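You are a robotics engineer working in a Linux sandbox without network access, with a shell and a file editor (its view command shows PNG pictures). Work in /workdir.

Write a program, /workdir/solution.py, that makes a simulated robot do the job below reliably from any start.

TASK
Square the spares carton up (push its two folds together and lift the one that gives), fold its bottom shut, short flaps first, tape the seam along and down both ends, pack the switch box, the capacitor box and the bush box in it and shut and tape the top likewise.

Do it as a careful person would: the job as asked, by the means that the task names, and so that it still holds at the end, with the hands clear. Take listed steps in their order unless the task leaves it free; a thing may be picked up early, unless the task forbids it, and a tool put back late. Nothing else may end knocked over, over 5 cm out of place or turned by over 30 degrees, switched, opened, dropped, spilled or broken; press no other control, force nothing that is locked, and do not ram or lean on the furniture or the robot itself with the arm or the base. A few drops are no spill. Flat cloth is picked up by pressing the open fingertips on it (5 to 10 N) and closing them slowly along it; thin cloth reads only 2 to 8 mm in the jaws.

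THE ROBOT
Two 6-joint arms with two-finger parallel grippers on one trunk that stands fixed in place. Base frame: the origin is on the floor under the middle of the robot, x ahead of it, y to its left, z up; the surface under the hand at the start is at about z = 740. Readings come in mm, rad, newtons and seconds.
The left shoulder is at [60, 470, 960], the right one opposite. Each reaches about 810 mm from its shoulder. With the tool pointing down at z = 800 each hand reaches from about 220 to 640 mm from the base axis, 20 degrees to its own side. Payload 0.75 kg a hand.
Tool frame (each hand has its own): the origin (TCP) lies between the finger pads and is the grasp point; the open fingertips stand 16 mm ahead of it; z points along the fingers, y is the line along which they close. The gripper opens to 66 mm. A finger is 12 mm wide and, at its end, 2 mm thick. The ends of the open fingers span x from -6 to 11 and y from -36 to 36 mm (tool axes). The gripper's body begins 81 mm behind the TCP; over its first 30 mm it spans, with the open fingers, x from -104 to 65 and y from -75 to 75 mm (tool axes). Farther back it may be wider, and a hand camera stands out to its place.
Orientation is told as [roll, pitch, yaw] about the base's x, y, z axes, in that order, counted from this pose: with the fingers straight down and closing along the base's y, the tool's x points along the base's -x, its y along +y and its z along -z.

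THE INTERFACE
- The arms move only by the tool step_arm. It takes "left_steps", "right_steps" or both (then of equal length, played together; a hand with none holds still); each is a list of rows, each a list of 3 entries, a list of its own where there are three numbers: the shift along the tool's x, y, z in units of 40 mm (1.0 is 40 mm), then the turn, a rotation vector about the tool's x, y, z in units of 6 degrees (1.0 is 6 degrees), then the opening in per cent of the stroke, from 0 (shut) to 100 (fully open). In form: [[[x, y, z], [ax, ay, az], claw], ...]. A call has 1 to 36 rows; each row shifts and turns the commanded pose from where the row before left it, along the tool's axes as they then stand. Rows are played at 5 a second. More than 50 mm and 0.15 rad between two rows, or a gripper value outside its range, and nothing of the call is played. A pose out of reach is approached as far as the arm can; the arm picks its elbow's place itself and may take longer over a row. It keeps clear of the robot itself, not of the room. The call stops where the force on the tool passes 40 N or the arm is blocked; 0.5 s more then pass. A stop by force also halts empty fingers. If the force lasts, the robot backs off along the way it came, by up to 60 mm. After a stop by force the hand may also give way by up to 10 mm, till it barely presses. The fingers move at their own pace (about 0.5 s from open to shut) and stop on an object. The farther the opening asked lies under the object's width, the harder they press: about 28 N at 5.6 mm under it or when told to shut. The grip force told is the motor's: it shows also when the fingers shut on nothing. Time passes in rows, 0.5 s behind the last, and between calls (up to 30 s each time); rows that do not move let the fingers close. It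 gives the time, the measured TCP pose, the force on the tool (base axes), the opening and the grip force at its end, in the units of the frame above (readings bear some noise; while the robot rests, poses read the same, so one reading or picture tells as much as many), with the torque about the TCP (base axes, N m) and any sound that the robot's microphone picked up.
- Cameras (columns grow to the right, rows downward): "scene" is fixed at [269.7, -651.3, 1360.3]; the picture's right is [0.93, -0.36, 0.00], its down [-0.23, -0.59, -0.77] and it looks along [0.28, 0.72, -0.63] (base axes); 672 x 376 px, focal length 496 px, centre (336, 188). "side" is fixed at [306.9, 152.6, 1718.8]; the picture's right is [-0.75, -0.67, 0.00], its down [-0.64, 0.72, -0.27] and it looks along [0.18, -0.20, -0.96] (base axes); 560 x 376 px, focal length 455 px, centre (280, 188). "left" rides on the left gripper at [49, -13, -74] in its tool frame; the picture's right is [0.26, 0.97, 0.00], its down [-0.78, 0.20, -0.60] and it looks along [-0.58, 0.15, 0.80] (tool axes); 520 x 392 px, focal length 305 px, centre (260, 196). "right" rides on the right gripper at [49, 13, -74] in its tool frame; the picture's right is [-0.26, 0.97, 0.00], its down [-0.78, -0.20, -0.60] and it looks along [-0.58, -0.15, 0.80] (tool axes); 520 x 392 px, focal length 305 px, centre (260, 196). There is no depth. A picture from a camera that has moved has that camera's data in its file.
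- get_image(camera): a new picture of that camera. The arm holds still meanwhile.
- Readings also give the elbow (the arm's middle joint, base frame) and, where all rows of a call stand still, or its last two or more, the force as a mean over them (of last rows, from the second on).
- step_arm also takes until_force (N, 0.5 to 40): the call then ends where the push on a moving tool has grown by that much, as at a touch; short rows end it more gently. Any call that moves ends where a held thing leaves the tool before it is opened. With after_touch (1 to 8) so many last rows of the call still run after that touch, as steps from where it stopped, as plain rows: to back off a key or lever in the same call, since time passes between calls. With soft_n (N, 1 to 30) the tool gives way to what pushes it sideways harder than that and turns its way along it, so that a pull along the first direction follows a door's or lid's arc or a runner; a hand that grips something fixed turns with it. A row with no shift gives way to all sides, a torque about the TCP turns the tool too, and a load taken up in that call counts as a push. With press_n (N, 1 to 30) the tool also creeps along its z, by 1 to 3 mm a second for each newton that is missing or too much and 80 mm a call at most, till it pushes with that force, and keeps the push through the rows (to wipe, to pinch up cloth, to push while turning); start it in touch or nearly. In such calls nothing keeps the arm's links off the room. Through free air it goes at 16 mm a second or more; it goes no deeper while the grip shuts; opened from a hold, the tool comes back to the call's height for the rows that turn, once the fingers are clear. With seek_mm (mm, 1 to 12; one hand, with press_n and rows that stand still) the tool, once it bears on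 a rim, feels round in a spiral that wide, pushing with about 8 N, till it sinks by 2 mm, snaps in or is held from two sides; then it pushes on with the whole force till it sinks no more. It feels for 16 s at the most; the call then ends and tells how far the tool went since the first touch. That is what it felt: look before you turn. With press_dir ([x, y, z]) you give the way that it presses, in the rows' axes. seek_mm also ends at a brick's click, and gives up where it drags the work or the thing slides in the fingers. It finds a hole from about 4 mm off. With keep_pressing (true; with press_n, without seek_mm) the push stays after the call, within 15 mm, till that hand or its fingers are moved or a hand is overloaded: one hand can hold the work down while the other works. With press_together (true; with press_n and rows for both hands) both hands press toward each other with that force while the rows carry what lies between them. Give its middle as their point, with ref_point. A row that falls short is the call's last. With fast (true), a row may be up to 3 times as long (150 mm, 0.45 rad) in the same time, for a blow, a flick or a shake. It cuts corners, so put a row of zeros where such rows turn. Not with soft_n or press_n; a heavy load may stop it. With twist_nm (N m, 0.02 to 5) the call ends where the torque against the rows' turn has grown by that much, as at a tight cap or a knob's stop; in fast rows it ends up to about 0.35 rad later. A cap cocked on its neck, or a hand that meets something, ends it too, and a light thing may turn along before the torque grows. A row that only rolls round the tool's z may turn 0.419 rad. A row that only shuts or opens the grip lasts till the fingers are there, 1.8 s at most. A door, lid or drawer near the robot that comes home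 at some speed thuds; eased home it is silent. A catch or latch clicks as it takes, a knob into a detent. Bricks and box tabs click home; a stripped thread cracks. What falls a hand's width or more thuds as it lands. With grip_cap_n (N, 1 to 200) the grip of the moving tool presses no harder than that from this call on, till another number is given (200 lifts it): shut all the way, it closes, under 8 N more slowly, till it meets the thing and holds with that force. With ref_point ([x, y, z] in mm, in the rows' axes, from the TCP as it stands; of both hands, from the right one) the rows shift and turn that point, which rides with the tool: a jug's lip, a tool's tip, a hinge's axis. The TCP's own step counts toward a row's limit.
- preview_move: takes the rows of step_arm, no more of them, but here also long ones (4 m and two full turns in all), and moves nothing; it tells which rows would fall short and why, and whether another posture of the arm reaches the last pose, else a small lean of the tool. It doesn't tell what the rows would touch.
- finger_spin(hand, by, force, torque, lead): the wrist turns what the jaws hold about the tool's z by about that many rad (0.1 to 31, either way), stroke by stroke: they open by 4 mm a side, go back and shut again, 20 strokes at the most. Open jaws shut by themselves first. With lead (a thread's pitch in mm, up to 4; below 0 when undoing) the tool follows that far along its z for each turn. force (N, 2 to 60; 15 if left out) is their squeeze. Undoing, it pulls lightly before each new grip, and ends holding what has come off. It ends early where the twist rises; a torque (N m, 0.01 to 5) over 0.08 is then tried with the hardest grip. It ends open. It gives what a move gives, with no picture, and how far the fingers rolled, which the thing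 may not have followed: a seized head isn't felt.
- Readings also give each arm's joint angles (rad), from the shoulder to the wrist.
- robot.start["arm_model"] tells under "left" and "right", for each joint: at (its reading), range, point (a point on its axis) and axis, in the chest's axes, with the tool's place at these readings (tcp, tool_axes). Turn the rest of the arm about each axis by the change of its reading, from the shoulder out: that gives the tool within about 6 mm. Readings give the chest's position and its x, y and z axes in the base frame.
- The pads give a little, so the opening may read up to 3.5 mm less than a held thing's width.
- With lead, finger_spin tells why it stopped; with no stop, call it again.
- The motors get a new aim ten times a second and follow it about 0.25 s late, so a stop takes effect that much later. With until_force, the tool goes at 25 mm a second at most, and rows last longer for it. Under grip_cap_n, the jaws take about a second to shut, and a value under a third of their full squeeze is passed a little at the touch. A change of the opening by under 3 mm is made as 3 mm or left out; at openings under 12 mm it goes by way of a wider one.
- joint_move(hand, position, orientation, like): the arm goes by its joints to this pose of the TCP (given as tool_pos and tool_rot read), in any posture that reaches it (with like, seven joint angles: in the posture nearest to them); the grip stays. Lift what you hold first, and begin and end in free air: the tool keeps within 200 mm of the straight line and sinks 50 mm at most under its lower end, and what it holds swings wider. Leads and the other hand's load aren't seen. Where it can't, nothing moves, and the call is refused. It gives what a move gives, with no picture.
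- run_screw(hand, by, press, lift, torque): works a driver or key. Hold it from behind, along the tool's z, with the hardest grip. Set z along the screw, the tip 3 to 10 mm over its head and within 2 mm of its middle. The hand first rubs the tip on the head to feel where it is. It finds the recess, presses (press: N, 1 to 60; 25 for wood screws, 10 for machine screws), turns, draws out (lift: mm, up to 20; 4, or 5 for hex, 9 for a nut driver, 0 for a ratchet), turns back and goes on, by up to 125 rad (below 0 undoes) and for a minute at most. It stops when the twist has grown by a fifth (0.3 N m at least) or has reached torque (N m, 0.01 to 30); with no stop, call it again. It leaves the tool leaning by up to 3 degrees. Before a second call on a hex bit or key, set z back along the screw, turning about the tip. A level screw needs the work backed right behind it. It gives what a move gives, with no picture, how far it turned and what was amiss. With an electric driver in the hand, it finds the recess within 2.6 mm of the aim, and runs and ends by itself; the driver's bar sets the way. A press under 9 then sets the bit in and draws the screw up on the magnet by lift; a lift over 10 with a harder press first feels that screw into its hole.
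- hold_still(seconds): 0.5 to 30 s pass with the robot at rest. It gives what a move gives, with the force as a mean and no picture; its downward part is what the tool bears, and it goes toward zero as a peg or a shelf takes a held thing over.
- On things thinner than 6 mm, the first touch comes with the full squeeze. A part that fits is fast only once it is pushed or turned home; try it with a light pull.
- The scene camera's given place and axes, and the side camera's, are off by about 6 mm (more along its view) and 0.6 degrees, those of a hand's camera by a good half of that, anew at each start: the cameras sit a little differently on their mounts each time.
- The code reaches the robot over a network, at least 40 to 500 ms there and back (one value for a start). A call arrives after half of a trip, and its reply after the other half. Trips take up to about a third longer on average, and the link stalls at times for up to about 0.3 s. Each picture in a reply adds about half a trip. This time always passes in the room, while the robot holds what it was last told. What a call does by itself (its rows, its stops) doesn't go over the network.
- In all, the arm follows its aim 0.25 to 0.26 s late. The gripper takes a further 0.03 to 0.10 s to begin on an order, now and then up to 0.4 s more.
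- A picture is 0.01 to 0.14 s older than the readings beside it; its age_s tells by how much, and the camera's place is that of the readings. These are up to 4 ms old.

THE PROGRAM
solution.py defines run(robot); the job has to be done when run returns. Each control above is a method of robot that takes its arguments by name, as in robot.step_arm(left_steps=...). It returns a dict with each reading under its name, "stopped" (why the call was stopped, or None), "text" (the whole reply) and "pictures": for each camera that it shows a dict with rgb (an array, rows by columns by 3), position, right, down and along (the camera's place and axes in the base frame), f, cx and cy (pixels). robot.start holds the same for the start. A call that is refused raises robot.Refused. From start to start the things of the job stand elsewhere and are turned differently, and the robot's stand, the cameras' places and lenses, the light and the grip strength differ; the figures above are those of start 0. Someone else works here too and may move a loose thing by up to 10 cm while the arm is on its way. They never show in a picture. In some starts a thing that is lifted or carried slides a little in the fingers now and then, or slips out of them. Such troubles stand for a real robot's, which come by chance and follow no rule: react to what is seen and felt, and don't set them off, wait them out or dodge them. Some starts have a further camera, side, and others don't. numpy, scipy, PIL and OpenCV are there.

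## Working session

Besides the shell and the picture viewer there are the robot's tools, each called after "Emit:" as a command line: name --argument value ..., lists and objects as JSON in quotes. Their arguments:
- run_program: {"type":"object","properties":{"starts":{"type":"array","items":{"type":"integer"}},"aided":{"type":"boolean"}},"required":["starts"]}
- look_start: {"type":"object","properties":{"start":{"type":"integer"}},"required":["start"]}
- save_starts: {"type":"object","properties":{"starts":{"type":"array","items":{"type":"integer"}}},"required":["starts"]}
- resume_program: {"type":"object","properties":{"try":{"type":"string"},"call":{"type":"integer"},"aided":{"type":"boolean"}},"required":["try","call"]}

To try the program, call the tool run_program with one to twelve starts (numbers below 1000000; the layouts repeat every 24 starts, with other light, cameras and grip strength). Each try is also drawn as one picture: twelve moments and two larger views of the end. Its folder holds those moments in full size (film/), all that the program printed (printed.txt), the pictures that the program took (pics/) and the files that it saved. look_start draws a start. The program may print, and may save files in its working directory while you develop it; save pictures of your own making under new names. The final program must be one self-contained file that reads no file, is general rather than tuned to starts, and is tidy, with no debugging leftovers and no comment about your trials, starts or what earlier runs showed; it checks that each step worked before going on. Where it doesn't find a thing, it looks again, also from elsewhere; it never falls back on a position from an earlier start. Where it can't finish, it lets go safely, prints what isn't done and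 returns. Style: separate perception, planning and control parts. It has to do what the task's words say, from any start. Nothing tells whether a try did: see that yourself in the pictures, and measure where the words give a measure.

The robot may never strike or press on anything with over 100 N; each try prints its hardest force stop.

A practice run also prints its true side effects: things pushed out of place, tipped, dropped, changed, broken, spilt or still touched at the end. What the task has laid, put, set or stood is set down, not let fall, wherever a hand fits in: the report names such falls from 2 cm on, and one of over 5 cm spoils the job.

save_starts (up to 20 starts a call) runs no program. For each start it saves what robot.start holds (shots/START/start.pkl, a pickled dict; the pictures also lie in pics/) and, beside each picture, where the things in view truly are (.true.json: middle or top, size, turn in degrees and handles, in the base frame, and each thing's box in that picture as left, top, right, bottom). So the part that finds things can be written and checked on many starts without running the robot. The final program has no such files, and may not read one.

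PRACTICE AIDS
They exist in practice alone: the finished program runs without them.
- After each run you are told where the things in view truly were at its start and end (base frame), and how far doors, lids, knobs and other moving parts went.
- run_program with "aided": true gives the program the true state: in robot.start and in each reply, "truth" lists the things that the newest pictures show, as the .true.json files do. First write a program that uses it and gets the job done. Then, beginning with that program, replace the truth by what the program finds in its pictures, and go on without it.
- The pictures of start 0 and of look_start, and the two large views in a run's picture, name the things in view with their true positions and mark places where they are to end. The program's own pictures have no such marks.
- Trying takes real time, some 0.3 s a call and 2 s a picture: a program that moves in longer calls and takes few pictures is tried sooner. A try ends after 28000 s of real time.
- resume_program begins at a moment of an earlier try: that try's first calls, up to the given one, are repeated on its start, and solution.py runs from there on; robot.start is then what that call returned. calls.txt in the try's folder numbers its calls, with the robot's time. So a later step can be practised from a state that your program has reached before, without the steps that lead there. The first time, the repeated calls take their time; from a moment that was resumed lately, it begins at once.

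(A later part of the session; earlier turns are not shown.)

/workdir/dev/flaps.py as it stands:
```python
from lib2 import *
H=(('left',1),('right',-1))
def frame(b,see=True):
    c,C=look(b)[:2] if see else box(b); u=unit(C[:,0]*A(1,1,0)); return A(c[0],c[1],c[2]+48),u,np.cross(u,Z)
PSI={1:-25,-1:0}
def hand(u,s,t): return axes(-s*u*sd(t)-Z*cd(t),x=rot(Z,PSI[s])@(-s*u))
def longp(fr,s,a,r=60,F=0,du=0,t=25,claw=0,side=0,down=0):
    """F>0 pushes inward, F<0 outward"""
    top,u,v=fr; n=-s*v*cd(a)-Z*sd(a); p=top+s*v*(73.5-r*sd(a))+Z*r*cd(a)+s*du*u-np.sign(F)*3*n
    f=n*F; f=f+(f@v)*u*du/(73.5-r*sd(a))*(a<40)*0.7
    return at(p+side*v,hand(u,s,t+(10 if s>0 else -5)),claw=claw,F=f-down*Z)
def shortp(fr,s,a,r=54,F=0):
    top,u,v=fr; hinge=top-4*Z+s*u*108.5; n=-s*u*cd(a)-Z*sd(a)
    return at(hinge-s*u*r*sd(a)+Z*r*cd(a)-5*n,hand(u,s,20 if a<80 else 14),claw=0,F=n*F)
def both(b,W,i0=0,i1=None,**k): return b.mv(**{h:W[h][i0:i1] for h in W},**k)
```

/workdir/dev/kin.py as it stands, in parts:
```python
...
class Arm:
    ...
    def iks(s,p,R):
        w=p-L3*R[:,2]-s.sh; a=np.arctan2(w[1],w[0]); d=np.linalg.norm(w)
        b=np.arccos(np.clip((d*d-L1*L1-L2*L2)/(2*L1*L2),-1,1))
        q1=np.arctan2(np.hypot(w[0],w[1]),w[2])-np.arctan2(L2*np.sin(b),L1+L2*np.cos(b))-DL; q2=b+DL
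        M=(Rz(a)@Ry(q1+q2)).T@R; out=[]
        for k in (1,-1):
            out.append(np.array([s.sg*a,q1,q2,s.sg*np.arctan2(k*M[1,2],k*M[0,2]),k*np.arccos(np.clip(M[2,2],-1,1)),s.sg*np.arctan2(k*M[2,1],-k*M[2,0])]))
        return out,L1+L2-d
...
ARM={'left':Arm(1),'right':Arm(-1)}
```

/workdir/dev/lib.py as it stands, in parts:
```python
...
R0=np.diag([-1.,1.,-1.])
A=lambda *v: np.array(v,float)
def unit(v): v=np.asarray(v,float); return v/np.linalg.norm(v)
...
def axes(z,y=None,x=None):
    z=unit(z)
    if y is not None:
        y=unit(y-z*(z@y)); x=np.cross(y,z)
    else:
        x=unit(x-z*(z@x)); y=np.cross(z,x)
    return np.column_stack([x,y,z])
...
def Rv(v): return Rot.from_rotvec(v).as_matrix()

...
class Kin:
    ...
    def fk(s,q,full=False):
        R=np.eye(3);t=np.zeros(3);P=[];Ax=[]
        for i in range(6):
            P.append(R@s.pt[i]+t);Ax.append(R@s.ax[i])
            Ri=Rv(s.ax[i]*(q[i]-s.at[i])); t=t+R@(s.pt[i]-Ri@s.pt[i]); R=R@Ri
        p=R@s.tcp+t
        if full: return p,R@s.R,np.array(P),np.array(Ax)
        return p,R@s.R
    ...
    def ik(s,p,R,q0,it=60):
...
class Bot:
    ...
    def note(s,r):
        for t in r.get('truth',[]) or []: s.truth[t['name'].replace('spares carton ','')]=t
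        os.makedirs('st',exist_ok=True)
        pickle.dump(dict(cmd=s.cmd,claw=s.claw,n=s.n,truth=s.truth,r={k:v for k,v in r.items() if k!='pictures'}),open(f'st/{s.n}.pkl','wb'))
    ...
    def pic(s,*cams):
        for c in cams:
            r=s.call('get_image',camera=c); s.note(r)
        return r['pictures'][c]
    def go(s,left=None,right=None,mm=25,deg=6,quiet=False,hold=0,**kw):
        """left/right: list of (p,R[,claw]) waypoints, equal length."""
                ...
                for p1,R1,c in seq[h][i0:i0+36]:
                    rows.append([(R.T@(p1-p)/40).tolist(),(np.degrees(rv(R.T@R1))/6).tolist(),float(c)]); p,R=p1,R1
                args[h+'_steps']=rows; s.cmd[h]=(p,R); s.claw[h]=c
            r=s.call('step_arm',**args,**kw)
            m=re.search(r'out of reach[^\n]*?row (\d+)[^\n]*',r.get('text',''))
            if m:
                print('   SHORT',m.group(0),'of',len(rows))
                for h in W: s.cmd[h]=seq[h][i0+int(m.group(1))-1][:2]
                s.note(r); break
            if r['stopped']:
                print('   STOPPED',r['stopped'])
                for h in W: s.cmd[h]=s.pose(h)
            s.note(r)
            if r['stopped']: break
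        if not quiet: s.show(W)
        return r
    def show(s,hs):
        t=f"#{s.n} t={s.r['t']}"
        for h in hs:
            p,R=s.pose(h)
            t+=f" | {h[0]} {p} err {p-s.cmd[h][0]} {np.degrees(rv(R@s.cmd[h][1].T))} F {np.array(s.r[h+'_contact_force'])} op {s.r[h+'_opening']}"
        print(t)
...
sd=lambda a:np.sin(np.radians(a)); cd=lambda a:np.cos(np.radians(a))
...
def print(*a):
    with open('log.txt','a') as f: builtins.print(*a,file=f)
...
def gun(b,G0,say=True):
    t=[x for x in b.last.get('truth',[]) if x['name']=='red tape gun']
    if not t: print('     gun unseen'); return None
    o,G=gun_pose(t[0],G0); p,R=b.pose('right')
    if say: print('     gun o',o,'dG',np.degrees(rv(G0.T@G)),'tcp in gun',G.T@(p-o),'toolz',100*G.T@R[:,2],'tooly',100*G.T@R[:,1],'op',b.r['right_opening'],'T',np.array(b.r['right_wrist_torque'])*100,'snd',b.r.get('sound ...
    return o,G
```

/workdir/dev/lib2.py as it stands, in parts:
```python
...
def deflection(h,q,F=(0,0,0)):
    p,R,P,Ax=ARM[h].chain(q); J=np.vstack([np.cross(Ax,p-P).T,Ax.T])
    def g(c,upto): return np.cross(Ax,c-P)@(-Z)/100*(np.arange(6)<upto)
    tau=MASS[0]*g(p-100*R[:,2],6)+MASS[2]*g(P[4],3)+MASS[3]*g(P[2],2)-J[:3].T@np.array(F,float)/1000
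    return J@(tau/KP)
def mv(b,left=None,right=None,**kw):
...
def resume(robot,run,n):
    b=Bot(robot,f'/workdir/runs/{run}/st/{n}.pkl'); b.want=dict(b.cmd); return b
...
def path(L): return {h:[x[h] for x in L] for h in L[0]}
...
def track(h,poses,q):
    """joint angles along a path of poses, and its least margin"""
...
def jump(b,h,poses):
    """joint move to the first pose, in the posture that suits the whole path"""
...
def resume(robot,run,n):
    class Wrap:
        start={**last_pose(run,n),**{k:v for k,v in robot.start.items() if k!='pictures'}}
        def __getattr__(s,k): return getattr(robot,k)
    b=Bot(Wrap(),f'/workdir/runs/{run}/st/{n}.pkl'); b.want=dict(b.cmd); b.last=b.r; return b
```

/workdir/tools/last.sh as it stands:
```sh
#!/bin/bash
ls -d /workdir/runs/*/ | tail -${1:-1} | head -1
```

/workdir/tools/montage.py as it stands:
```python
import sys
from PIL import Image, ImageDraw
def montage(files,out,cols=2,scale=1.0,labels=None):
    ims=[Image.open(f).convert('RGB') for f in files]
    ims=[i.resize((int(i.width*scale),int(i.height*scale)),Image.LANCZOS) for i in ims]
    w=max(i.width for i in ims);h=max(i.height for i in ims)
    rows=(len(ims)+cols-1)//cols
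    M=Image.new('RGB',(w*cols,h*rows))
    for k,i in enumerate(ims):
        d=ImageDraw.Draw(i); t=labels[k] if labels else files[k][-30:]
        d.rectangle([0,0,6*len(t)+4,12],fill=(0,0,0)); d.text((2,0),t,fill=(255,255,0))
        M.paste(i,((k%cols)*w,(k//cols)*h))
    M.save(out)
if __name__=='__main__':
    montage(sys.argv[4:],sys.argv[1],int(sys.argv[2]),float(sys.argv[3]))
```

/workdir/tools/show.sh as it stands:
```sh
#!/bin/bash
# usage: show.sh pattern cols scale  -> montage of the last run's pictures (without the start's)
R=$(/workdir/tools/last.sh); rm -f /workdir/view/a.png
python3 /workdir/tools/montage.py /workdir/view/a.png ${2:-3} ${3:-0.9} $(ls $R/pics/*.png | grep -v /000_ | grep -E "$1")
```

View /workdir/view/a.png

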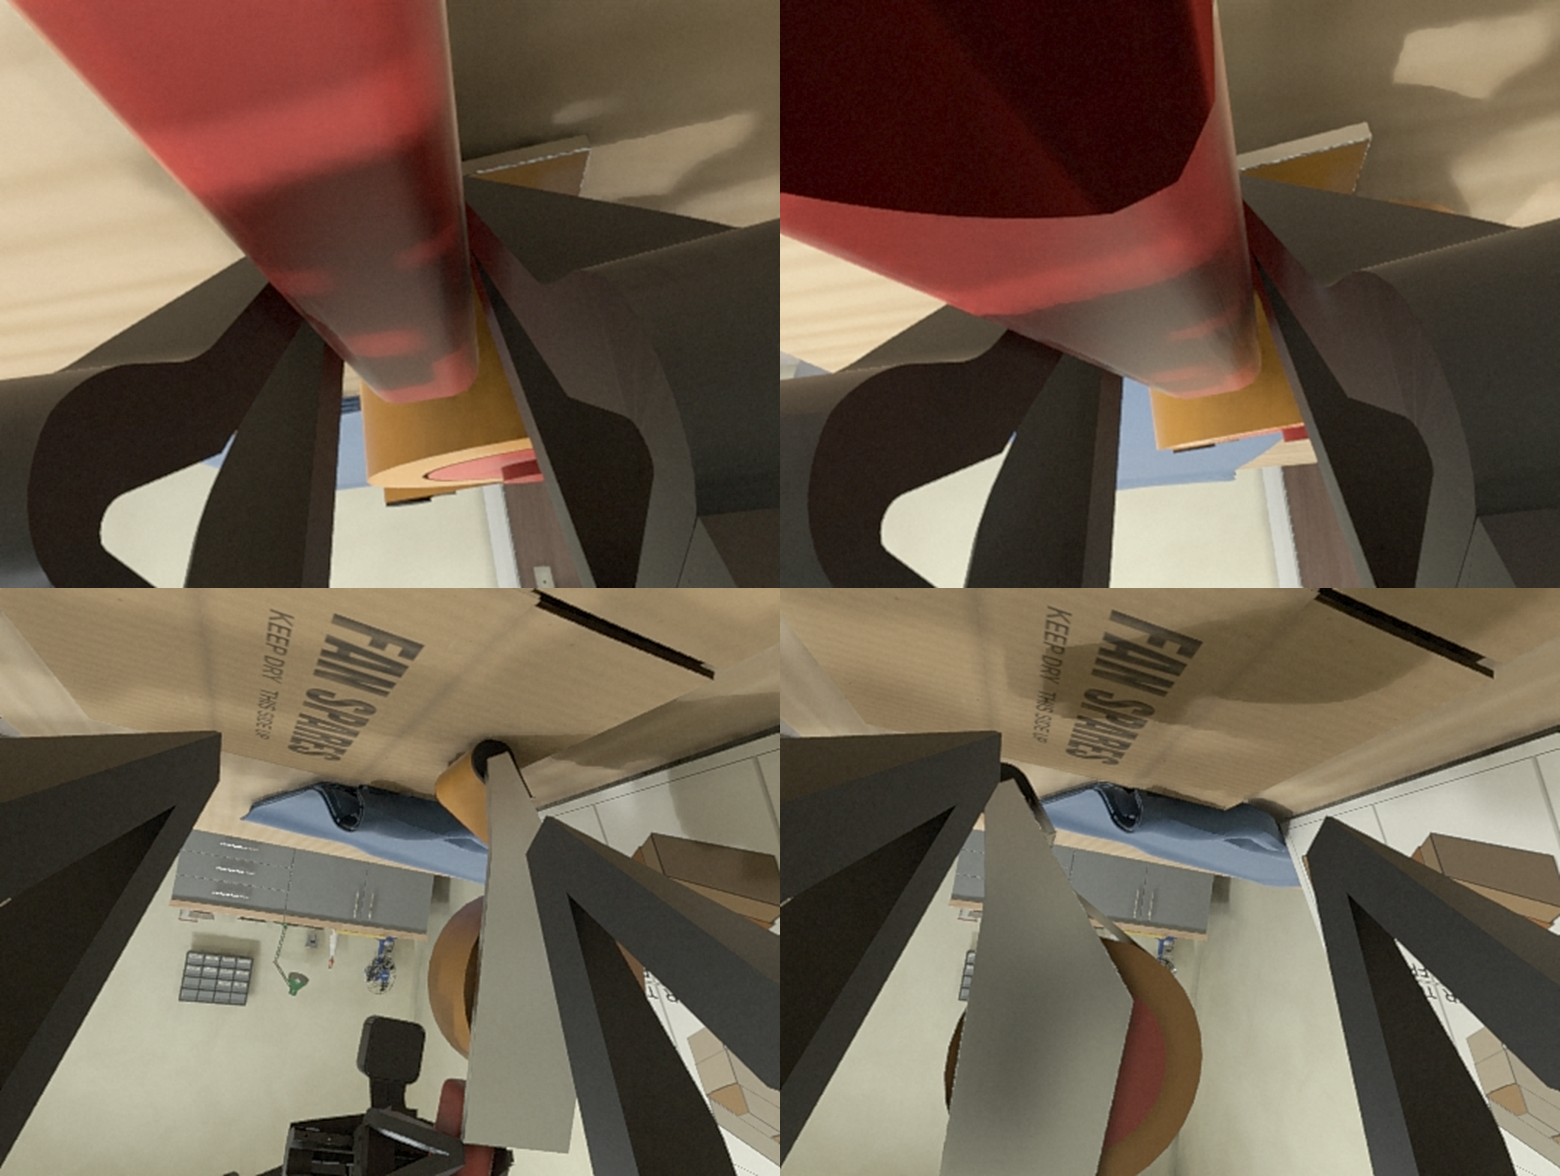

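```bash
cd /workdir; cat > solution.py <<'EOF'
import sys; sys.path.insert(0,'/workdir/dev')
from lib2 import *
def run(robot):
    b=resume(robot,'013_start22',23)
    beta=58
    H=dict(T=axes(A(cd(beta),0,-sd(beta)),y=Y),t=A(-196,36,-3))
    def tool(o,G,claw=None,F=(0,0,0)): return (o+G@H['t'],G@H['T'],claw,F)
    d=unit(A(-0.5,0.85,0))
    def use(phi):
        gx=-d*sd(phi)-Z*cd(phi); gy=-d*cd(phi)+Z*sd(phi); return np.column_stack([gx,gy,np.cross(gx,gy)])
    o=A(520,-205,764)
    b.mv(right=[tool(A(450,-280,830),use(10)),tool(o+35*Z,use(30))],left=(A(400,250,1000),R0,100),hold=1)
    b.pic('scene'); gun(b,use(30))
    for phi in (30,45,58):
        G=use(phi)
        b.mv(right=tool(o+10*Z,G),hold=1,mm=12)
        b.mv(right=tool(o,G,F=(0,0,-10)),hold=3,mm=10); gun(b,G)
        o=o+55*d
        b.mv(right=tool(o,G,F=(0,0,-10)),hold=1,mm=6); gun(b,G); print(b.r['text'][-200:]); b.pic('scene')
    b.mv(right=tool(o+40*Z,G),hold=1,mm=6); gun(b,G); b.pic('scene','side')
EOF
python3 tools/dry.py 013_start22 23
```

```text
   JUMP singular right [ 0.4 -0.2  2.3  1.1  0.1  1.7]
   JUMP right [ 0.4 -0.2  2.3  1.1  0.1  1.7] [ 0.4 -0.2  2.2  0.5  0.1  2.4]
   JUMP singular right [ 0.4 -0.2  2.2  0.5  0.1  2.4]
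   JUMP right [ 0.4 -0.2  2.2  0.5  0.1  2.4] [ 0.5 -0.2  2.2  2.8 -0.1  0.2]
   JUMP singular right [ 0.5 -0.2  2.2  2.8 -0.1  0.2]
   JUMP right [ 0.5 -0.2  2.2  2.8 -0.1  0.2] [ 0.6 -0.1  2.2  2.  -0.2  1. ]
   JUMP singular right [ 0.6 -0.1  2.2  2.  -0.2  1. ]
#24 #26 #27 #28 #30 #31 #32 #34 #35 #36 #38 
```

```bash
cd /workdir; python3 - <<'EOF'
s=open('solution.py').read()
s=s.replace("b.mv(right=[tool(A(450,-280,830),use(10)),tool(o+35*Z,use(30))]","G5=np.column_stack([A(sd(5),0,-cd(5)),A(cd(5),0,sd(5)),-Y])\n    b.mv(right=[tool(A(420,-280,810),G5),tool(A(520,-205,810),G5),tool(o+35*Z,use(30))]")
open('solution.py','w').write(s)
EOF
python3 tools/dry.py 013_start22 23; grep -n "^2[0-6] " runs/013_start22/calls.txt | cut -c1-150; grep "#2[0-4]" runs/013_start22/log.txt | cut -c1-150
```

```text
   JUMP singular right [0.6 0.2 1.9 0.9 0.1 1.7]
   JUMP right [0.6 0.2 1.9 0.9 0.1 1.7] [ 0.6  0.2  1.9  2.1 -0.1  0.5]
   JUMP singular right [ 0.6  0.2  1.9  2.1 -0.1  0.5]
   JUMP right [ 0.6  0.2  1.9  2.1 -0.1  0.5] [ 0.7  0.2  1.9  1.6 -0.2  1.1]
#24 #26 #27 #28 #30 #31 #32 #34 #35 #36 #38 20:20 31.0 s step_arm
21:21 33.1 s step_arm
22:22 33.3 s get_image
23:23 33.6 s get_image
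#20 |r [ 414 -273  948] e[ 4 -3 -9] F[3 0 3] || [452, 30, 742] y-90 t0 w2.0 B[0 0 0 -] T[0 0 0 -0]
#21 |r [ 382 -273  948] e[ 2 -3 -9] F[4 0 1] || [452, 30, 742] y-90 t0 w2.0 B[0 0 0 -] T[0 0 0 -0]
```

```bash
cd /workdir; python3 - <<'EOF'
s=open('solution.py').read()
s=s.replace("b.mv(right=[tool(A(420,-280,810),G5),tool(A(520,-205,810),G5),tool(o+35*Z,use(30))],left=(A(400,250,1000),R0,100),hold=1)","b.mv(right=[tool(A(420,-280,830),G5)],left=(A(400,250,1000),R0,100),hold=1)\n    b.jump('right',[tool(o+70*Z,use(30)),tool(o,use(30)),tool(o+55*d,use(45)),tool(o+165*d,use(58))])")
open('solution.py','w').write(s)
EOF
python3 tools/dry.py 013_start22 23
```

```text
#24 Q jump right [ 0.8  0.2  1.8  1.8 -0.5  1.1] margin 0.31 took 0.0 None
#25 #27 #28 #29 #31 #32 #33 #35 #36 #37 #39 
```

Emit:
resume_program --try "013_start22" --call 23 --aided true

```text
start 22: the program crashed; ended at 38 s after 2 calls; force stops 0; side effects: work shorts was pushed out of place; tape gun is still touched; picture: runs/027_start22/film.png
truly, at the start (base frame, mm): spares carton middle [452.0, 30.0, 742.0], turned -90.0 degrees; switch box middle [537.0, 285.0, 762.0], turned -87.0 degrees; spares carton inside top [410.0, 30.0, 818.0], turned -90.0 degrees; capacitor box middle [367.0, 285.0, 761.0], turned -93.0 degrees; bush box middle [452.0, 285.0, 759.0], turned -90.0 degrees; spares tray middle [452.0, 285.0, 746.0], turned -90.0 degrees; spares carton back bottom flap middle [366.0, -120.0, 751.0], turned to 0.0 degrees (shut 90.0, open 0.0); spares carton front bottom flap middle [366.0, 30.0, 742.0], turned to 0.0 degrees (shut 90.0, open 0.0); spares carton left bottom flap middle [370.0, 65.0, 748.0], turned to 0.0 degrees (shut 90.0, open 0.0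); spares carton back wall middle [452.0, -120.0, 751.0], turned to 178.0 degrees (shut 90.0, open 0.0); spares carton left wall middle [452.0, 65.0, 748.0], turned to 2.0 degrees (shut 90.0, open 0.0); spares carton back top flap middle [539.0, -120.0, 751.0], turned to 0.0 degrees (shut 90.0, open 0.0); spares carton front top flap middle [539.0, 30.0, 742.0], turned to 0.0 degrees (shut 90.0, open 0.0); spares carton left top flap middle [535.0, 65.0, 748.0], turned to 0.0 degrees (shut 90.0, open 0.0); leaflet middle [742.0, -45.0, 873.0], turned -90.0 degrees; red tape gun middle [472.0, -375.0, 769.0], turned 0.0 degrees
truly, at the end (base frame, mm): spares carton middle [452.0, 30.0, 742.0], turned -90.0 degrees; switch box middle [537.0, 285.0, 762.0], turned -87.0 degrees; spares carton inside top [410.0, 30.0, 818.0], turned -90.0 degrees; capacitor box middle [367.0, 285.0, 761.0], turned -93.0 degrees; bush box middle [452.0, 285.0, 759.0], turned -90.0 degrees; red tape gun middle [455.0, -281.0, 971.0], turned -22.0 degrees; spares tray middle [452.0, 285.0, 746.0], turned -90.0 degrees; spares carton left bottom flap middle [369.0, 65.0, 748.0], turned to 0.0 degrees (shut 90.0, open 0.0); spares carton left wall middle [452.0, 65.0, 748.0], turned to 2.0 degrees (shut 90.0, open 0.0); spares carton back wall middle [453.0, -120.0, 751.0], turned to 178.0 degrees (shut 90.0, open 0.0); spares carton back bottom flap middle [366.0, -120.0, 751.0], turned to 0.0 degrees (shut 90.0, open 0.0); spares carton back top flap middle [539.0, -119.0, 751.0], turned to 0.0 degrees (shut 90.0, open 0.0); spares carton front bottom flap middle [366.0, 30.0, 742.0], turned to 0.0 degrees (shut 90.0, open 0.0); spares carton left top flap middle [534.0, 66.0, 748.0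], turned to 0.0 degrees (shut 90.0, open 0.0); spares carton front top flap middle [538.0, 31.0, 742.0], turned to 0.0 degrees (shut 90.0, open 0.0); blue work shorts middle [683.0, -398.0, 746.0], its own corners (two of the hem, then the upper outer ends) [[514.0, -227.0, 754.0], [506.0, -235.0, 746.0], [926.0, -426.0, 751.0], [930.0, -426.0, 744.0]], the middle of its top edge [857.0, -611.0, 743.0], 47% lying open
truly, parts that move: spares carton back bottom flap turns from 90 (shut) to 0 (open) degrees: 0 at the start, 0 to 0 on the way, 0 at the end; spares carton front bottom flap turns from 90 (shut) to 0 (open) degrees: 0 at the start, 0 to 0 on the way, 0 at the end; spares carton left bottom flap turns from 90 (shut) to 0 (open) degrees: 0 at the start, 0 to 0 on the way, 0 at the end; spares carton back wall turns from 90 (shut) to 0 (open) degrees: 178 at the start, 178 to 178 on the way, 178 at the end; spares carton left wall turns from 90 (shut) to 0 (open) degrees: 2 at the start, 2 to 2 on the way, 2 at the end; spares carton back top flap turns from 90 (shut) to 0 (open) degrees: 0 at the start, 0 to 0 on the way, 0 at the end; spares carton front top flap turns from 90 (shut) to 0 (open) degrees: 0 at the start, 0 to 0 on the way, 0 at the end; spares carton left top flap turns from 90 (shut) to 0 (open) degrees: 0 at the start, 0 to 0 on the way, 0 at the end
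Traceback (most recent call last):
  File "solution.py", line 14, in run
    b.jump('right',[tool(o+70*Z,use(30)),tool(o,use(30)),tool(o+55*d,use(45)),tool(o+165*d,use(58))])
    ~~~~~~^^^^^^^^^^^^^^^^^^^^^^^^^^^^^^^^^^^^^^^^^^^^^^^^^^^^^^^^^^^^^^^^^^^^^^^^^^^^^^^^^^^^^^^^^^^
  File "/workdir/dev/lib2.py", line 87, in jump
    r=b.call('joint_move',hand=h,position=p1.tolist(),orientation=Rot.from_matrix(R1@R0).as_euler('xyz').tolist(),like=np.insert(q,2,0).tolist())
  File "/workdir/dev/lib.py", line 66, in call
    r=getattr(s.robot,name)(**kw); s.n+=1
Refused: it found no way there; nothing moved
```

```bash
cd /workdir; cat $(tools/last.sh)/log.txt | cut -c1-200; tools/show.sh 'scene|side' 3 0.9
```

```text
#24 |l [398 249 992] e[-2 -1 -8] F[-1  0 -2] |r [ 437 -276 1023] e[-2  1 -5] F[-4  0 -4] || [452, 30, 742] y-90 t0 w2.0 B[0 0 0 -] T[0 0 0 -0]Traceback (most recent call last):
  File "/workdir/tools/montage.py", line 15, in <module>
    montage(sys.argv[4:],sys.argv[1],int(sys.argv[2]),float(sys.argv[3]))
    ~~~~~~~^^^^^^^^^^^^^^^^^^^^^^^^^^^^^^^^^^^^^^^^^^^^^^^^^^^^^^^^^^^^^^
  File "/workdir/tools/montage.py", line 6, in montage
    w=max(i.width for i in ims);h=max(i.height for i in ims)
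ValueError: max() iterable argument is empty
```

View /workdir/view/a.png

```text
The path /workdir/view/a.png does not exist. Please provide a valid path.
```

```bash
cd /workdir; cat >> dev/lib2.py <<'EOF'
def swing(b,**P):
    """own joint-space move to the first pose of each path, in the branch that suits the path"""
    q0={};q1={}
    for h,poses in P.items():
        poses=poses if isinstance(poses,list) else [poses]; p,R=poses[0][:2]
        opts=[(q,track(h,poses,q)[1]) for q in ARM[h].iks(p,R)[0]]
        q,m=max(opts,key=lambda o:min(o[1],0.15)-0.01*np.abs(o[0]-b.q(h)).sum())
        d=deflection(h,q); q1[h]=ARM[h].ik(p-d[:3],Rv(-d[3:])@R,q)[0]; q0[h]=ARM[h].ik(*b.cmd[h],b.q(h))[0]; b.want[h]=(p,R)
        print('Q swing',h,q0[h],q1[h],'margin',round(m,2))
    k=int(np.ceil(max(max(np.abs(q1[h]-q0[h]).max(),np.abs((q1[h]-q0[h])[[3,5]].sum()))/0.11 for h in P)))
    W={h:[(*ARM[h].fk(q0[h]+(q1[h]-q0[h])*j/k),b.claw[h]) for j in range(1,k+1)] for h in P}
    b.go(**W,mm=48,deg=8.4,hold=1)
    for h in P:
        if np.abs(b.q(h)-q1[h]).max()>0.3: print('   BRANCH',h,b.q(h),q1[h])
Bot.swing=swing
EOF
sed -i "s/b.jump('right',\(\[tool(o+70.*\]\))/b.swing(right=\1)/" solution.py; python3 tools/dry.py 013_start22 23
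```

```text
#24 Q swing right [0.1 0.1 1.8 1.1 1.3 1.2] [ 0.8  0.2  1.8  1.8 -0.5  1.1] margin 0.31
   JUMP singular right [0.6 0.1 1.8 1.5 0.1 1.1]
   JUMP singular right [ 0.6  0.1  1.8  1.6 -0.   1.1]
   JUMP singular right [ 0.7  0.2  1.8  1.6 -0.1  1.1]
#25 #27 #28 #29 #31 #32 #33 #35 #36 #37 #39 
```

Emit:
resume_program --try "013_start22" --call 23 --aided true

```text
start 22: the program ran to its end; ended at 68 s after 18 calls; force stops 0; side effects: work shorts was pushed out of place; tape gun is still touched; picture: runs/028_start22/film.png
truly, at the start (base frame, mm): spares carton middle [452.0, 30.0, 742.0], turned -90.0 degrees; switch box middle [537.0, 285.0, 762.0], turned -87.0 degrees; spares carton inside top [410.0, 30.0, 818.0], turned -90.0 degrees; capacitor box middle [367.0, 285.0, 761.0], turned -93.0 degrees; bush box middle [452.0, 285.0, 759.0], turned -90.0 degrees; spares tray middle [452.0, 285.0, 746.0], turned -90.0 degrees; spares carton back bottom flap middle [366.0, -120.0, 751.0], turned to 0.0 degrees (shut 90.0, open 0.0); spares carton front bottom flap middle [366.0, 30.0, 742.0], turned to 0.0 degrees (shut 90.0, open 0.0); spares carton left bottom flap middle [370.0, 65.0, 748.0], turned to 0.0 degrees (shut 90.0, open 0.0); spares carton back wall middle [452.0, -120.0, 751.0], turned to 178.0 degrees (shut 90.0, open 0.0); spares carton left wall middle [452.0, 65.0, 748.0], turned to 2.0 degrees (shut 90.0, open 0.0); spares carton back top flap middle [539.0, -120.0, 751.0], turned to 0.0 degrees (shut 90.0, open 0.0); spares carton front top flap middle [539.0, 30.0, 742.0], turned to 0.0 degrees (shut 90.0, open 0.0); spares carton left top flap middle [535.0, 65.0, 748.0], turned to 0.0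 degrees (shut 90.0, open 0.0); leaflet middle [742.0, -45.0, 873.0], turned -90.0 degrees; red tape gun middle [472.0, -375.0, 769.0], turned 0.0 degrees
truly, at the end (base frame, mm): spares carton middle [452.0, 30.0, 742.0], turned -90.0 degrees; switch box middle [537.0, 285.0, 762.0], turned -87.0 degrees; spares carton inside top [410.0, 30.0, 818.0], turned -90.0 degrees; capacitor box middle [367.0, 285.0, 761.0], turned -93.0 degrees; bush box middle [452.0, 285.0, 759.0], turned -90.0 degrees; red tape gun middle [389.0, 25.0, 904.0], turned -55.0 degrees; spares carton left bottom flap middle [369.0, 65.0, 748.0], turned to 0.0 degrees (shut 90.0, open 0.0); spares carton front bottom flap middle [366.0, 30.0, 742.0], turned to 0.0 degrees (shut 90.0, open 0.0); spares carton left wall middle [452.0, 66.0, 748.0], turned to 2.0 degrees (shut 90.0, open 0.0); spares carton left top flap middle [534.0, 66.0, 748.0], turned to 0.0 degrees (shut 90.0, open 0.0); spares carton front top flap middle [538.0, 31.0, 742.0], turned to 0.0 degrees (shut 90.0, open 0.0); spares carton back bottom flap middle [366.0, -120.0, 751.0], turned to 0.0 degrees (shut 90.0, open 0.0); spares tray middle [452.0, 285.0, 746.0], turned -90.0 degrees; spares carton back wall middle [453.0, -119.0, 751.0], turned to 178.0 degrees (shut 90.0, open 0.0); spares carton back top flap middle [539.0, -119.0, 751.0], turned to -0.7 degrees (shut 90.0, open 0.0); leaflet middle [742.0, -45.0, 873.0], turned -90.0 degrees
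truly, parts that move: spares carton back bottom flap turns from 90 (shut) to 0 (open) degrees: 0 at the start, 0 to 0 on the way, 0 at the end; spares carton front bottom flap turns from 90 (shut) to 0 (open) degrees: 0 at the start, 0 to 0 on the way, 0 at the end; spares carton left bottom flap turns from 90 (shut) to 0 (open) degrees: 0 at the start, 0 to 0 on the way, 0 at the end; spares carton back wall turns from 90 (shut) to 0 (open) degrees: 178 at the start, 178 to 178 on the way, 178 at the end; spares carton left wall turns from 90 (shut) to 0 (open) degrees: 2 at the start, 2 to 2 on the way, 2 at the end; spares carton back top flap turns from 90 (shut) to 0 (open) degrees: 0 at the start, -0.7 to 0 on the way, -0.7 at the end; spares carton front top flap turns from 90 (shut) to 0 (open) degrees: 0 at the start, 0 to 0 on the way, 0 at the end; spares carton left top flap turns from 90 (shut) to 0 (open) degrees: 0 at the start, 0 to 0 on the way, 0 at the end
```

```bash
cd /workdir; cat $(tools/last.sh)/log.txt | cut -c1-200; tools/show.sh 'scene|side' 3 0.9
```

```text
#24 |l [398 249 992] e[-2 -1 -8] F[ 0  0 -2] |r [ 437 -276 1023] e[-2  1 -5] F[-4  0 -6] || [452, 30, 742] y-90 t0 w2.0 B[0 0 0 -] T[0 0 0 -0]
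Q swing right [0.1 0.1 1.8 1.1 1.3 1.2] [ 0.8  0.2  1.8  1.8 -0.5  1.1] margin 0.31
#25 |r [ 490 -147 1019] e[ 2 -1 -3] F[ 0 -1 -4] || [452, 30, 742] y-90 t0 w2.0 B[0 0 0 -] T[0 0 0 -0]
     gun o [ 522.3 -194.6  836.5] dG [-2.5  1.5 -0.3] tcp in gun [-186.9   40.6    0.5] toolz [ 54.8   2.8 -83.6] tooly [ 1.2 99.9  4.1] op 21.6 T [22.  7. -1.] snd None
#27 |r [ 490 -146  961] e[1 0 0] F[-1  0 -2] || [452, 30, 742] y-90 t0 w2.0 B[0 0 0 -] T[0 0 0 -0]
#28 |r [ 488 -147  945] e[ 0 -1 -7] F[0 1 4] || [452, 30, 746] y-90 t2 w2.0 B[0 0 0 -] T[0 -0 0 -0]
     gun o [ 517.8 -198.2  761.7] dG [-2.9  0.5  0.2] tcp in gun [-187.7   41.2   -0.3] toolz [ 54.5   2.8 -83.8] tooly [ 0.9 99.9  3.9] op 21.6 T [-17.  -1.   2.] snd None
#29 |r [ 463 -106  942] e[  2  -8 -10] F[ 0 -3  4] || [452, 30, 746] y-90 t2 w2.0 B[0 0 0 -] T[0 -1 0 -0]
     gun o [ 496.2 -164.3  762. ] dG [-2.9  0.6  2.6] tcp in gun [-187.8   40.8   -0.5] toolz [ 55.4   1.4 -83.2] tooly [ 3.4 99.9  4. ] op 21.6 T [-43. -21.  -1.] snd None
lbow: [153.0, -339.0, 1220.2]
right joints allow a turn about the tool's z of: [1.571, -4.363]
chest position: [-0.2, 0.0, 959.9]
chest axes: [[1.0, 0.0, 0.0001], [0.0, 1.0, 0.0], [-0.0001, 0.0, 1.0]]
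#31 |r [436 -62 934] e[-2 -3 -4] F[-2 -2 -3] || [452, 30, 742] y-90 t0 w2.0 B[0 0 0 -] T[0 -1 0 -0]
#32 |r [436 -62 921] e[-1 -3 -7] F[ 0 -1  4] || [452, 30, 746] y-90 t2 w2.0 B[0 0 0 -] T[0 -1 0 -0]
     gun o [ 492.3 -151.8  762.7] dG [-2.6  1.2  1. ] tcp in gun [-186.    40.1    0.5] toolz [ 55.7   1.3 -83. ] tooly [  1.6 100.    2.6] op 21.6 T [-25. -31.  -2.] snd None
#33 |r [411 -21 917] e[  2 -10 -11] F[ 0 -4  3] || [452, 30, 745] y-90 t2 w2.0 B[0 0 0 -] T[0 -1 0 -0]
     gun o [ 471.3 -114.6  763.1] dG [-1.5  1.6  2.9] tcp in gun [-185.7   39.6   -0.1] toolz [ 57.1  -1.4 -82.1] tooly [ 3.6 99.9  0.8] op 21.6 T [-47. -40.   4.] snd None
right_elbow: [139.9, -265.0, 1172.9]
right joints allow a turn about the tool's z of: [1.745, -4.189]
chest position: [-0.1, 0.0, 959.9]
chest axes: [[1.0, 0.0, 0.0], [0.0, 1.0, 0.0], [0.0, 0.0, 1.0]]
#35 |r [392  14 905] e[-1 -4 -4] F[-1 -4 -3] || [452, 30, 742] y-90 t0 w2.0 B[0 0 0 -] T[0 -1 0 -0]
#36 |r [390  13 889] e[ -2  -5 -10] F[-1 -2  3] || [452, 30, 745] y-90 t2 w2.0 B[0 0 0 -] T[0 -1 0 -0]
     gun o [ 469.2 -105.9  763.9] dG [-1.5  2.6  2.7] tcp in gun [-185.3   39.     0.2] toolz [ 57.8  -2.  -81.6] tooly [ 3.9 99.9  0.4] op 21.6 T [-42. -33.  -3.] snd None
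#37 |r [366  56 884] e[  2  -9 -14] F[ 0 -6  4] || [452, 30, 742] y-90 t0 w2.0 B[0 0 0 -] T[0 -1 0 -0]
     gun o [444.2 -65.7 764. ] dG [-1.1  1.9  3.9] tcp in gun [-184.5   37.7   -0.2] toolz [ 57.4  -3.4 -81.8] tooly [ 4.8 99.9 -0.7] op 21.6 T [-54. -34.   4.] snd None

right_elbow: [120.2, -202.1, 1094.9]
right joints allow a turn about the tool's z of: [2.094, -3.84]
chest position: [-0.1, 0.0, 959.9]
chest axes: [[1.0, 0.0, 0.0], [0.0, 1.0, 0.0], [0.0, 0.0, 1.0]]
#39 |r [364  61 916] e[  0  -4 -23] F[ 1  2 -7] || [452, 30, 742] y-90 t0 w2.0 B[0 0 0 -] T[0 -1 0 -0]
     gun o [443.7 -53.  788.4] dG [-0.9  3.4  1.1] tcp in gun [-184.7   38.1    0.1] toolz [ 59.3  -1.9 -80.5] tooly [  1.7 100.   -1.1] op 21.6 T [35. 15.  5.] snd None
```

View /workdir/view/a.png

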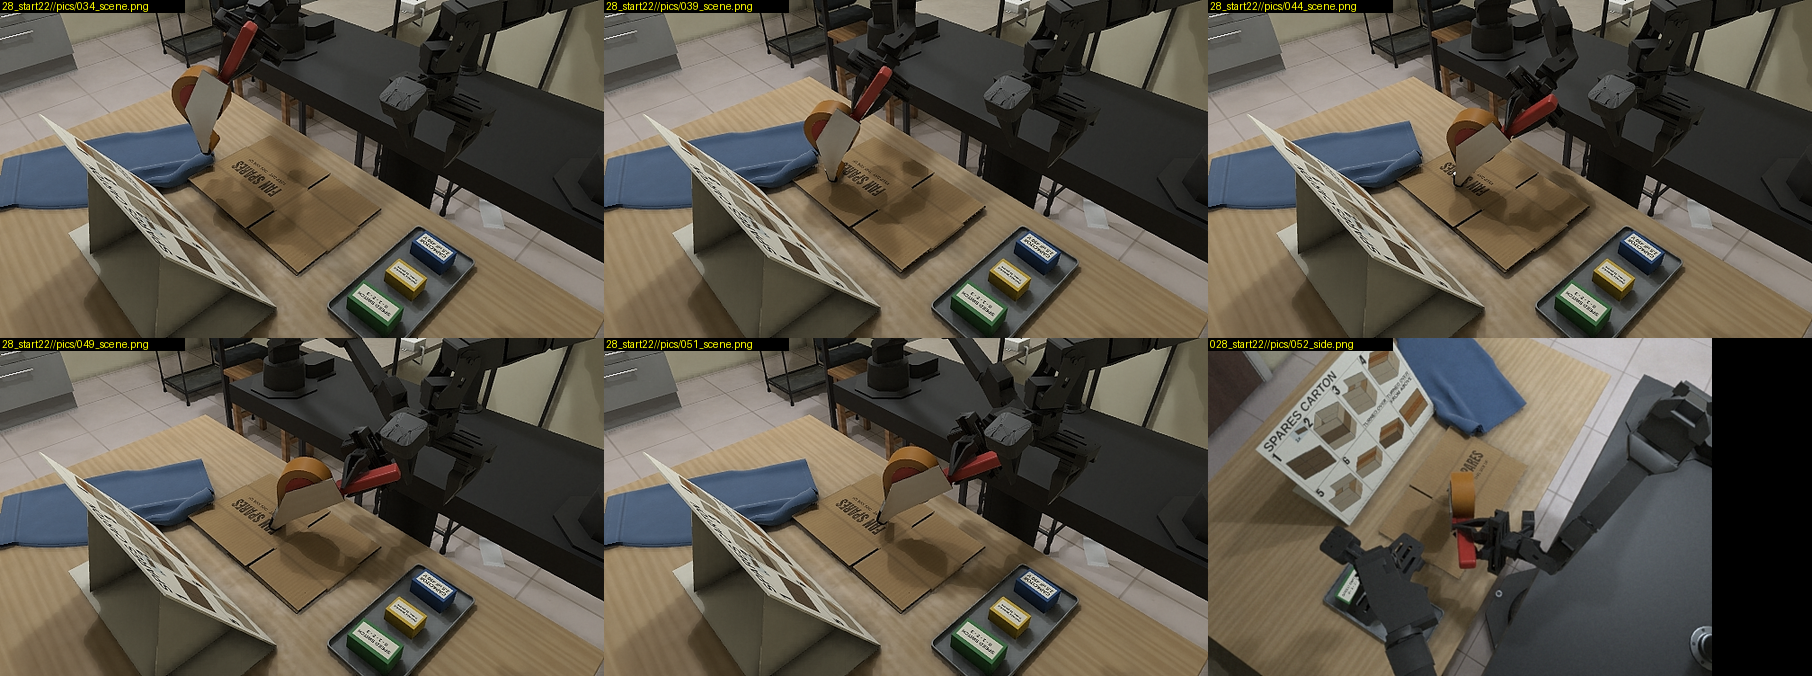

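```bash
cd /workdir
python3 - <<'EOF'
s=open('dev/flaps.py').read()
s=s.replace("PSI={1:-25,-1:0}","PSI={1:0,-1:0}").replace("hand(u,s,t+(10 if s>0 else -5))","hand(u,s,t)").replace("du=0,t=25","du=5,t=18")
open('dev/flaps.py','w').write(s)
s=open('dev/lib.py').read()
s=s.replace("s.note(r); break\n","s.note(r); s.show(W); raise SystemExit\n")
open('dev/lib.py','w').write(s)
EOF
cat > solution.py <<'EOF'
import sys; sys.path.insert(0,'/workdir/dev')
from flaps import *
def run(robot):
    b=resume(robot,'024_start22',82)
    fr=frame(b)
    W={h:[longp(fr,s,8,118),longp(fr,s,16,64),longp(fr,s,0,60,-3)]+[longp(fr,s,a,58,-8) for a in range(-15,-91,-15)] for h,s in H}
    b.swing(**W)
    both(b,W,1,2); both(b,W,2,6,mm=10,hold=1); both(b,W,6,mm=10,hold=1); b.pic('scene')
    b.mv(**{h:[longp(fr,s,-45,62),longp(fr,s,-10,125)] for h,s in H},mm=15,hold=1)
    fr=frame(b)
    W={h:[shortp(fr,s,-22,125),shortp(fr,s,-25,62),shortp(fr,s,0,58,3)]+[shortp(fr,s,a,54,7) for a in range(15,136,15)] for h,s in H}
    both(b,W,0,2); both(b,W,2,9,mm=10,hold=1); both(b,W,9,mm=10,hold=1)
    b.mv(**{h:shortp(fr,s,145,50,10) for h,s in H},mm=10,hold=1); b.pic('scene')
    b.mv(**{h:[shortp(fr,s,100),shortp(fr,s,20,125)] for h,s in H},mm=15,hold=1)
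    fr=frame(b)
EOF
python3 tools/dry.py 024_start22 82
```

```text
Q swing left [0.9 0.5 0.9 0.  1.8 0.9] [0.8 0.9 0.2 0.2 1.8 2.5] margin -0.79
Q swing right [0.8 0.4 1.1 0.  1.7 0.8] [1.  0.3 1.2 0.2 1.3 2.5] margin 0.43
#85    UNREACH left [436.2 -17.4 988.7] -4 [0.8 1.  0.2 0.2 1.7 2.4]
#86    UNREACH left [450.8 -17.7 987.2] -13 [0.8 1.  0.2 0.2 1.7 2.4]
   UNREACH left [465.9 -18.1 984. ] -21 [0.8 1.  0.2 0.2 1.7 2.4]
   UNREACH left [480.2 -18.4 978.9] -29 [0.8 1.  0.2 0.2 1.7 2.4]
   UNREACH left [492.7 -18.7 970.4] -35 [0.8 1.1 0.2 0.2 1.7 2.4]
#87    UNREACH left [502.5 -18.9 958.8] -39 [0.8 1.1 0.2 0.2 1.6 2.4]
   UNREACH left [509.  -19.1 945.1] -39 [0.8 1.1 0.2 0.2 1.6 2.3]
   UNREACH left [511.8 -19.1 930.2] -37 [0.8 1.1 0.2 0.2 1.6 2.3]
#88    UNREACH left [497.6 -18.8 971.1] -39 [0.8 1.1 0.2 0.2 1.7 2.4]
   UNREACH left [ 475.5  -18.3 1050.3] -53 [0.8 0.9 0.2 0.2 1.8 2.4]
#90 #93 #94 #95 #96 #98 
```

```bash
cd /workdir; cat >> dev/flaps.py <<'EOF'
def skew(fr,s,a,r=54,F=0,vt=28):
    top,u,v=fr; hinge=top-4*Z+s*u*108.5; n=-s*u*cd(a)-Z*sd(a)
    R=axes(-Z-s*u*np.tan(np.radians(15))+v*np.tan(np.radians(20)),x=-s*u*cd(50)-v*sd(50))
    return at(hinge-s*u*r*sd(a)+Z*r*cd(a)-4*n+vt*v,R,claw=0,F=n*F)
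EOF
cat > solution.py <<'EOF'
import sys; sys.path.insert(0,'/workdir/dev')
from flaps import *
def run(robot):
    b=resume(robot,'024_start22',82)
    fr=frame(b)
    W={h:[skew(fr,s,-15,115),skew(fr,s,-25,62),skew(fr,s,0,58,3)]+[skew(fr,s,a,54,7) for a in range(15,136,15)] for h,s in H}
    b.swing(**W)
    both(b,W,0,2); both(b,W,2,9,mm=10,hold=1); both(b,W,9,mm=10,hold=1)
    b.mv(**{h:skew(fr,s,145,50,10) for h,s in H},mm=10,hold=1); b.pic('scene','side')
    b.mv(**{h:[skew(fr,s,100),skew(fr,s,20,115)] for h,s in H},mm=15,hold=1)
    fr=frame(b)
EOF
python3 tools/dry.py 024_start22 82
```

```text
Q swing left [0.9 0.5 0.9 0.  1.8 0.9] [ 0.8  0.2  1.5 -0.1  1.1  1.5] margin 0.58
Q swing right [0.8 0.4 1.1 0.  1.7 0.8] [ 0.7  0.   1.7 -0.1  1.   1.5] margin 0.5
#85 #86 #87 #88 #89 #92 
```

Emit:
resume_program --try "024_start22" --call 82 --aided true

```text
start 22: the program ran to its end; ended at 255 s after 12 calls; force stops 0; side effects: none; picture: runs/029_start22/film.png
truly, at the start (base frame, mm): spares carton middle [452.0, 30.0, 742.0], turned -90.0 degrees; switch box middle [537.0, 285.0, 762.0], turned -87.0 degrees; spares carton inside top [410.0, 30.0, 818.0], turned -90.0 degrees; capacitor box middle [367.0, 285.0, 761.0], turned -93.0 degrees; bush box middle [452.0, 285.0, 759.0], turned -90.0 degrees; spares tray middle [452.0, 285.0, 746.0], turned -90.0 degrees; spares carton back bottom flap middle [366.0, -120.0, 751.0], turned to 0.0 degrees (shut 90.0, open 0.0); spares carton front bottom flap middle [366.0, 30.0, 742.0], turned to 0.0 degrees (shut 90.0, open 0.0); spares carton left bottom flap middle [370.0, 65.0, 748.0], turned to 0.0 degrees (shut 90.0, open 0.0); spares carton back wall middle [452.0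, -120.0, 751.0], turned to 178.0 degrees (shut 90.0, open 0.0); spares carton left wall middle [452.0, 65.0, 748.0], turned to 2.0 degrees (shut 90.0, open 0.0); spares carton back top flap middle [539.0, -120.0, 751.0], turned to 0.0 degrees (shut 90.0, open 0.0); spares carton front top flap middle [539.0, 30.0, 742.0], turned to 0.0 degrees (shut 90.0, open 0.0); spares carton left top flap middle [535.0, 65.0, 748.0], turned to 0.0 degrees (shut 90.0, open 0.0); leaflet middle [742.0, -45.0, 873.0], turned -90.0 degrees; red tape gun middle [472.0, -375.0, 769.0], turned 0.0 degrees
truly, at the end (base frame, mm): spares carton middle [304.0, -29.0, 864.0], turned -92.0 degrees; switch box middle [537.0, 285.0, 762.0], turned -87.0 degrees; capacitor box middle [367.0, 285.0, 761.0], turned -93.0 degrees; bush box middle [452.0, 285.0, 759.0], turned -90.0 degrees; spares carton right bottom flap middle [379.0, -106.0, 917.0], turned to 76.4 degrees (shut 90.0, open 0.0); spares carton left bottom flap middle [383.0, 44.0, 919.0], turned to 72.8 degrees (shut 90.0, open 0.0); spares carton back bottom flap middle [458.0, -34.0, 950.0], turned to 0.0 degrees (shut 90.0, open 0.0); spares carton front bottom flap middle [305.0, -29.0, 950.0], turned to 1.2 degrees (shut 90.0, open 0.0); spares carton right wall middle [378.0, -143.0, 864.0], turned to 89.3 degrees (shut 90.0, open 0.0); spares carton left wall middle [384.0, 80.0, 864.0], turned to 89.3 degrees (shut 90.0, open 0.0); spares carton back wall middle [458.0, -34.0, 864.0], turned to 90.7 degrees (shut 90.0, open 0.0); spares carton right top flap middle [378.0, -143.0, 782.0], turned to 0.2 degrees (shut 90.0, open 0.0); spares carton left top flap middle [384.0, 80.0, 782.0], turned to -0.2 degrees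 (shut 90.0, open 0.0); spares carton back top flap middle [457.0, -34.0, 778.0], turned to 0.7 degrees (shut 90.0, open 0.0); spares tray middle [452.0, 285.0, 746.0], turned -90.0 degrees; red tape gun middle [472.0, -384.0, 770.0], turned 3.0 degrees
truly, parts that move: spares carton back bottom flap turns from 90 (shut) to 0 (open) degrees: 0 at the start, 0 to 0 on the way, 0 at the end; spares carton front bottom flap turns from 90 (shut) to 0 (open) degrees: 0 at the start, 0 to 1.2 on the way, 1.2 at the end; spares carton left bottom flap turns from 90 (shut) to 0 (open) degrees: 0 at the start, 0 to 132.3 on the way, 72.8 at the end; spares carton back wall turns from 90 (shut) to 0 (open) degrees: 178 at the start, 88.3 to 178 on the way, 90.7 at the end; spares carton left wall turns from 90 (shut) to 0 (open) degrees: 2 at the start, 2 to 91.7 on the way, 89.3 at the end; spares carton back top flap turns from 90 (shut) to 0 (open) degrees: 0 at the start, 0 to 1.9 on the way, 0.7 at the end; spares carton front top flap turns from 90 (shut) to 0 (open) degrees: 0 at the start, 0 to 4 on the way, 4 at the end; spares carton left top flap turns from 90 (shut) to 0 (open) degrees: 0 at the start, -0.2 to 0 on the way, -0.2 at the end
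```

```bash
cd /workdir; cat $(tools/last.sh)/log.txt | cut -c1-200; tools/show.sh 'scene|side' 3 0.9
```

```text
   box [380.1 -26.  864. ] yaw -1.3 w [   0.    0. -100.]
Q swing left [0.9 0.5 0.9 0.  1.8 0.9] [ 0.8  0.2  1.5 -0.1  1.1  1.5] margin 0.58
Q swing right [0.8 0.4 1.1 0.  1.7 0.8] [ 0.7  0.   1.7 -0.1  1.   1.5] margin 0.5
#85 |l [ 405  116 1028] e[-1 -3 -5] F[ 3 -3  0] |r [ 399 -169 1029] e[ 0  4 -4] F[2 3 0] || [303, -26, 864] y-92 t90 w91.7 B[1 0 1 1] T[3 0 -0 0]
#86 |l [408 115 984] e[ 1 -1  7] F[0 0 2] |r [ 400 -168  982] e[1 1 5] F[0 0 0] || [303, -26, 864] y-92 t90 w91.7 B[1 0 1 1] T[3 0 -0 0]
#87 |l [405  35 925] e[ 1  3 -1] F[-1  1  4] |r [404 -89 925] e[ 2 -4 -1] F[ 1 -1  3] || [306, -29, 864] y-91 t90 w89.8 B[1 0 87 94] T[3 2 -0 0]
#88 |l [406  45 888] e[2 0 0] F[-1 -2  2] |r [ 403 -101  888] e[ 2 -3  0] F[1 3 4] || [306, -29, 864] y-91 t90 w89.8 B[1 0 126 135] T[3 2 -0 0]
#89 |l [406  49 883] e[ 1 -5 -1] F[  3 -12   6] |r [ 403 -102  886] e[2 5 2] F[ 2 11  9] || [306, -29, 864] y-91 t90 w89.8 B[1 0 132 136] T[3 2 -0 0]
#92 |l [ 403   48 1020] e[ -2  -2 -12] F[-1 -1 -2] |r [ 399 -102 1021] e[ -2   2 -11] F[ 0  0 -2] || [304, -29, 864] y-92 t90 w89.3 B[1 0 73 76] T[4 1 -0 0]
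   box [381.3 -31.5 864. ] yaw -1.6 w [   0.4   -0.  -100. ]
```

```bash
cd /workdir
cat > solution.py <<'EOF'
import sys; sys.path.insert(0,'/workdir/dev')
from flaps import *
def lp(fr,s,a,r=62,F=0,du=30,claw=0):
    top,u,v=fr; n=-s*v*cd(a)-Z*sd(a); p=top+s*v*(73.5-r*sd(a))+Z*r*cd(a)+du*u-3*n
    return at(p,axes(-s*u*0.55+(0.15 if s>0 else 0.1)*v-Z,x=-s*u),claw=claw,F=n*F)
def run(robot):
    b=resume(robot,'029_start22',94)
    fr=frame(b,False)
    b.pic('left','right')
    W={h:[lp(fr,s,-12,110),lp(fr,s,-20,66),lp(fr,s,0,62,3),lp(fr,s,10,62,8),lp(fr,s,20,62,9),lp(fr,s,35,62,10)] for h,s in H}
    b.swing(**W)
    both(b,W,1,2); both(b,W,2,3,mm=8,hold=1); b.pic('scene')
    for i in (3,4,5): both(b,W,i,i+1,mm=8,hold=3)
    b.pic('scene','side'); both(b,W,5,6,hold=15)
EOF
python3 tools/dry.py 029_start22 94
```

```text
Q swing left [ 0.9  0.4  1.2 -0.1  1.1  1.6] [0.8 0.7 0.5 0.3 1.4 2.3] margin 0.2
Q swing right [ 0.9  0.2  1.4 -0.1  1.1  1.6] [1.1 0.2 1.5 0.2 1.  2.6] margin 0.47
#97 #98 #99 #101 #102 #103 #106 
```

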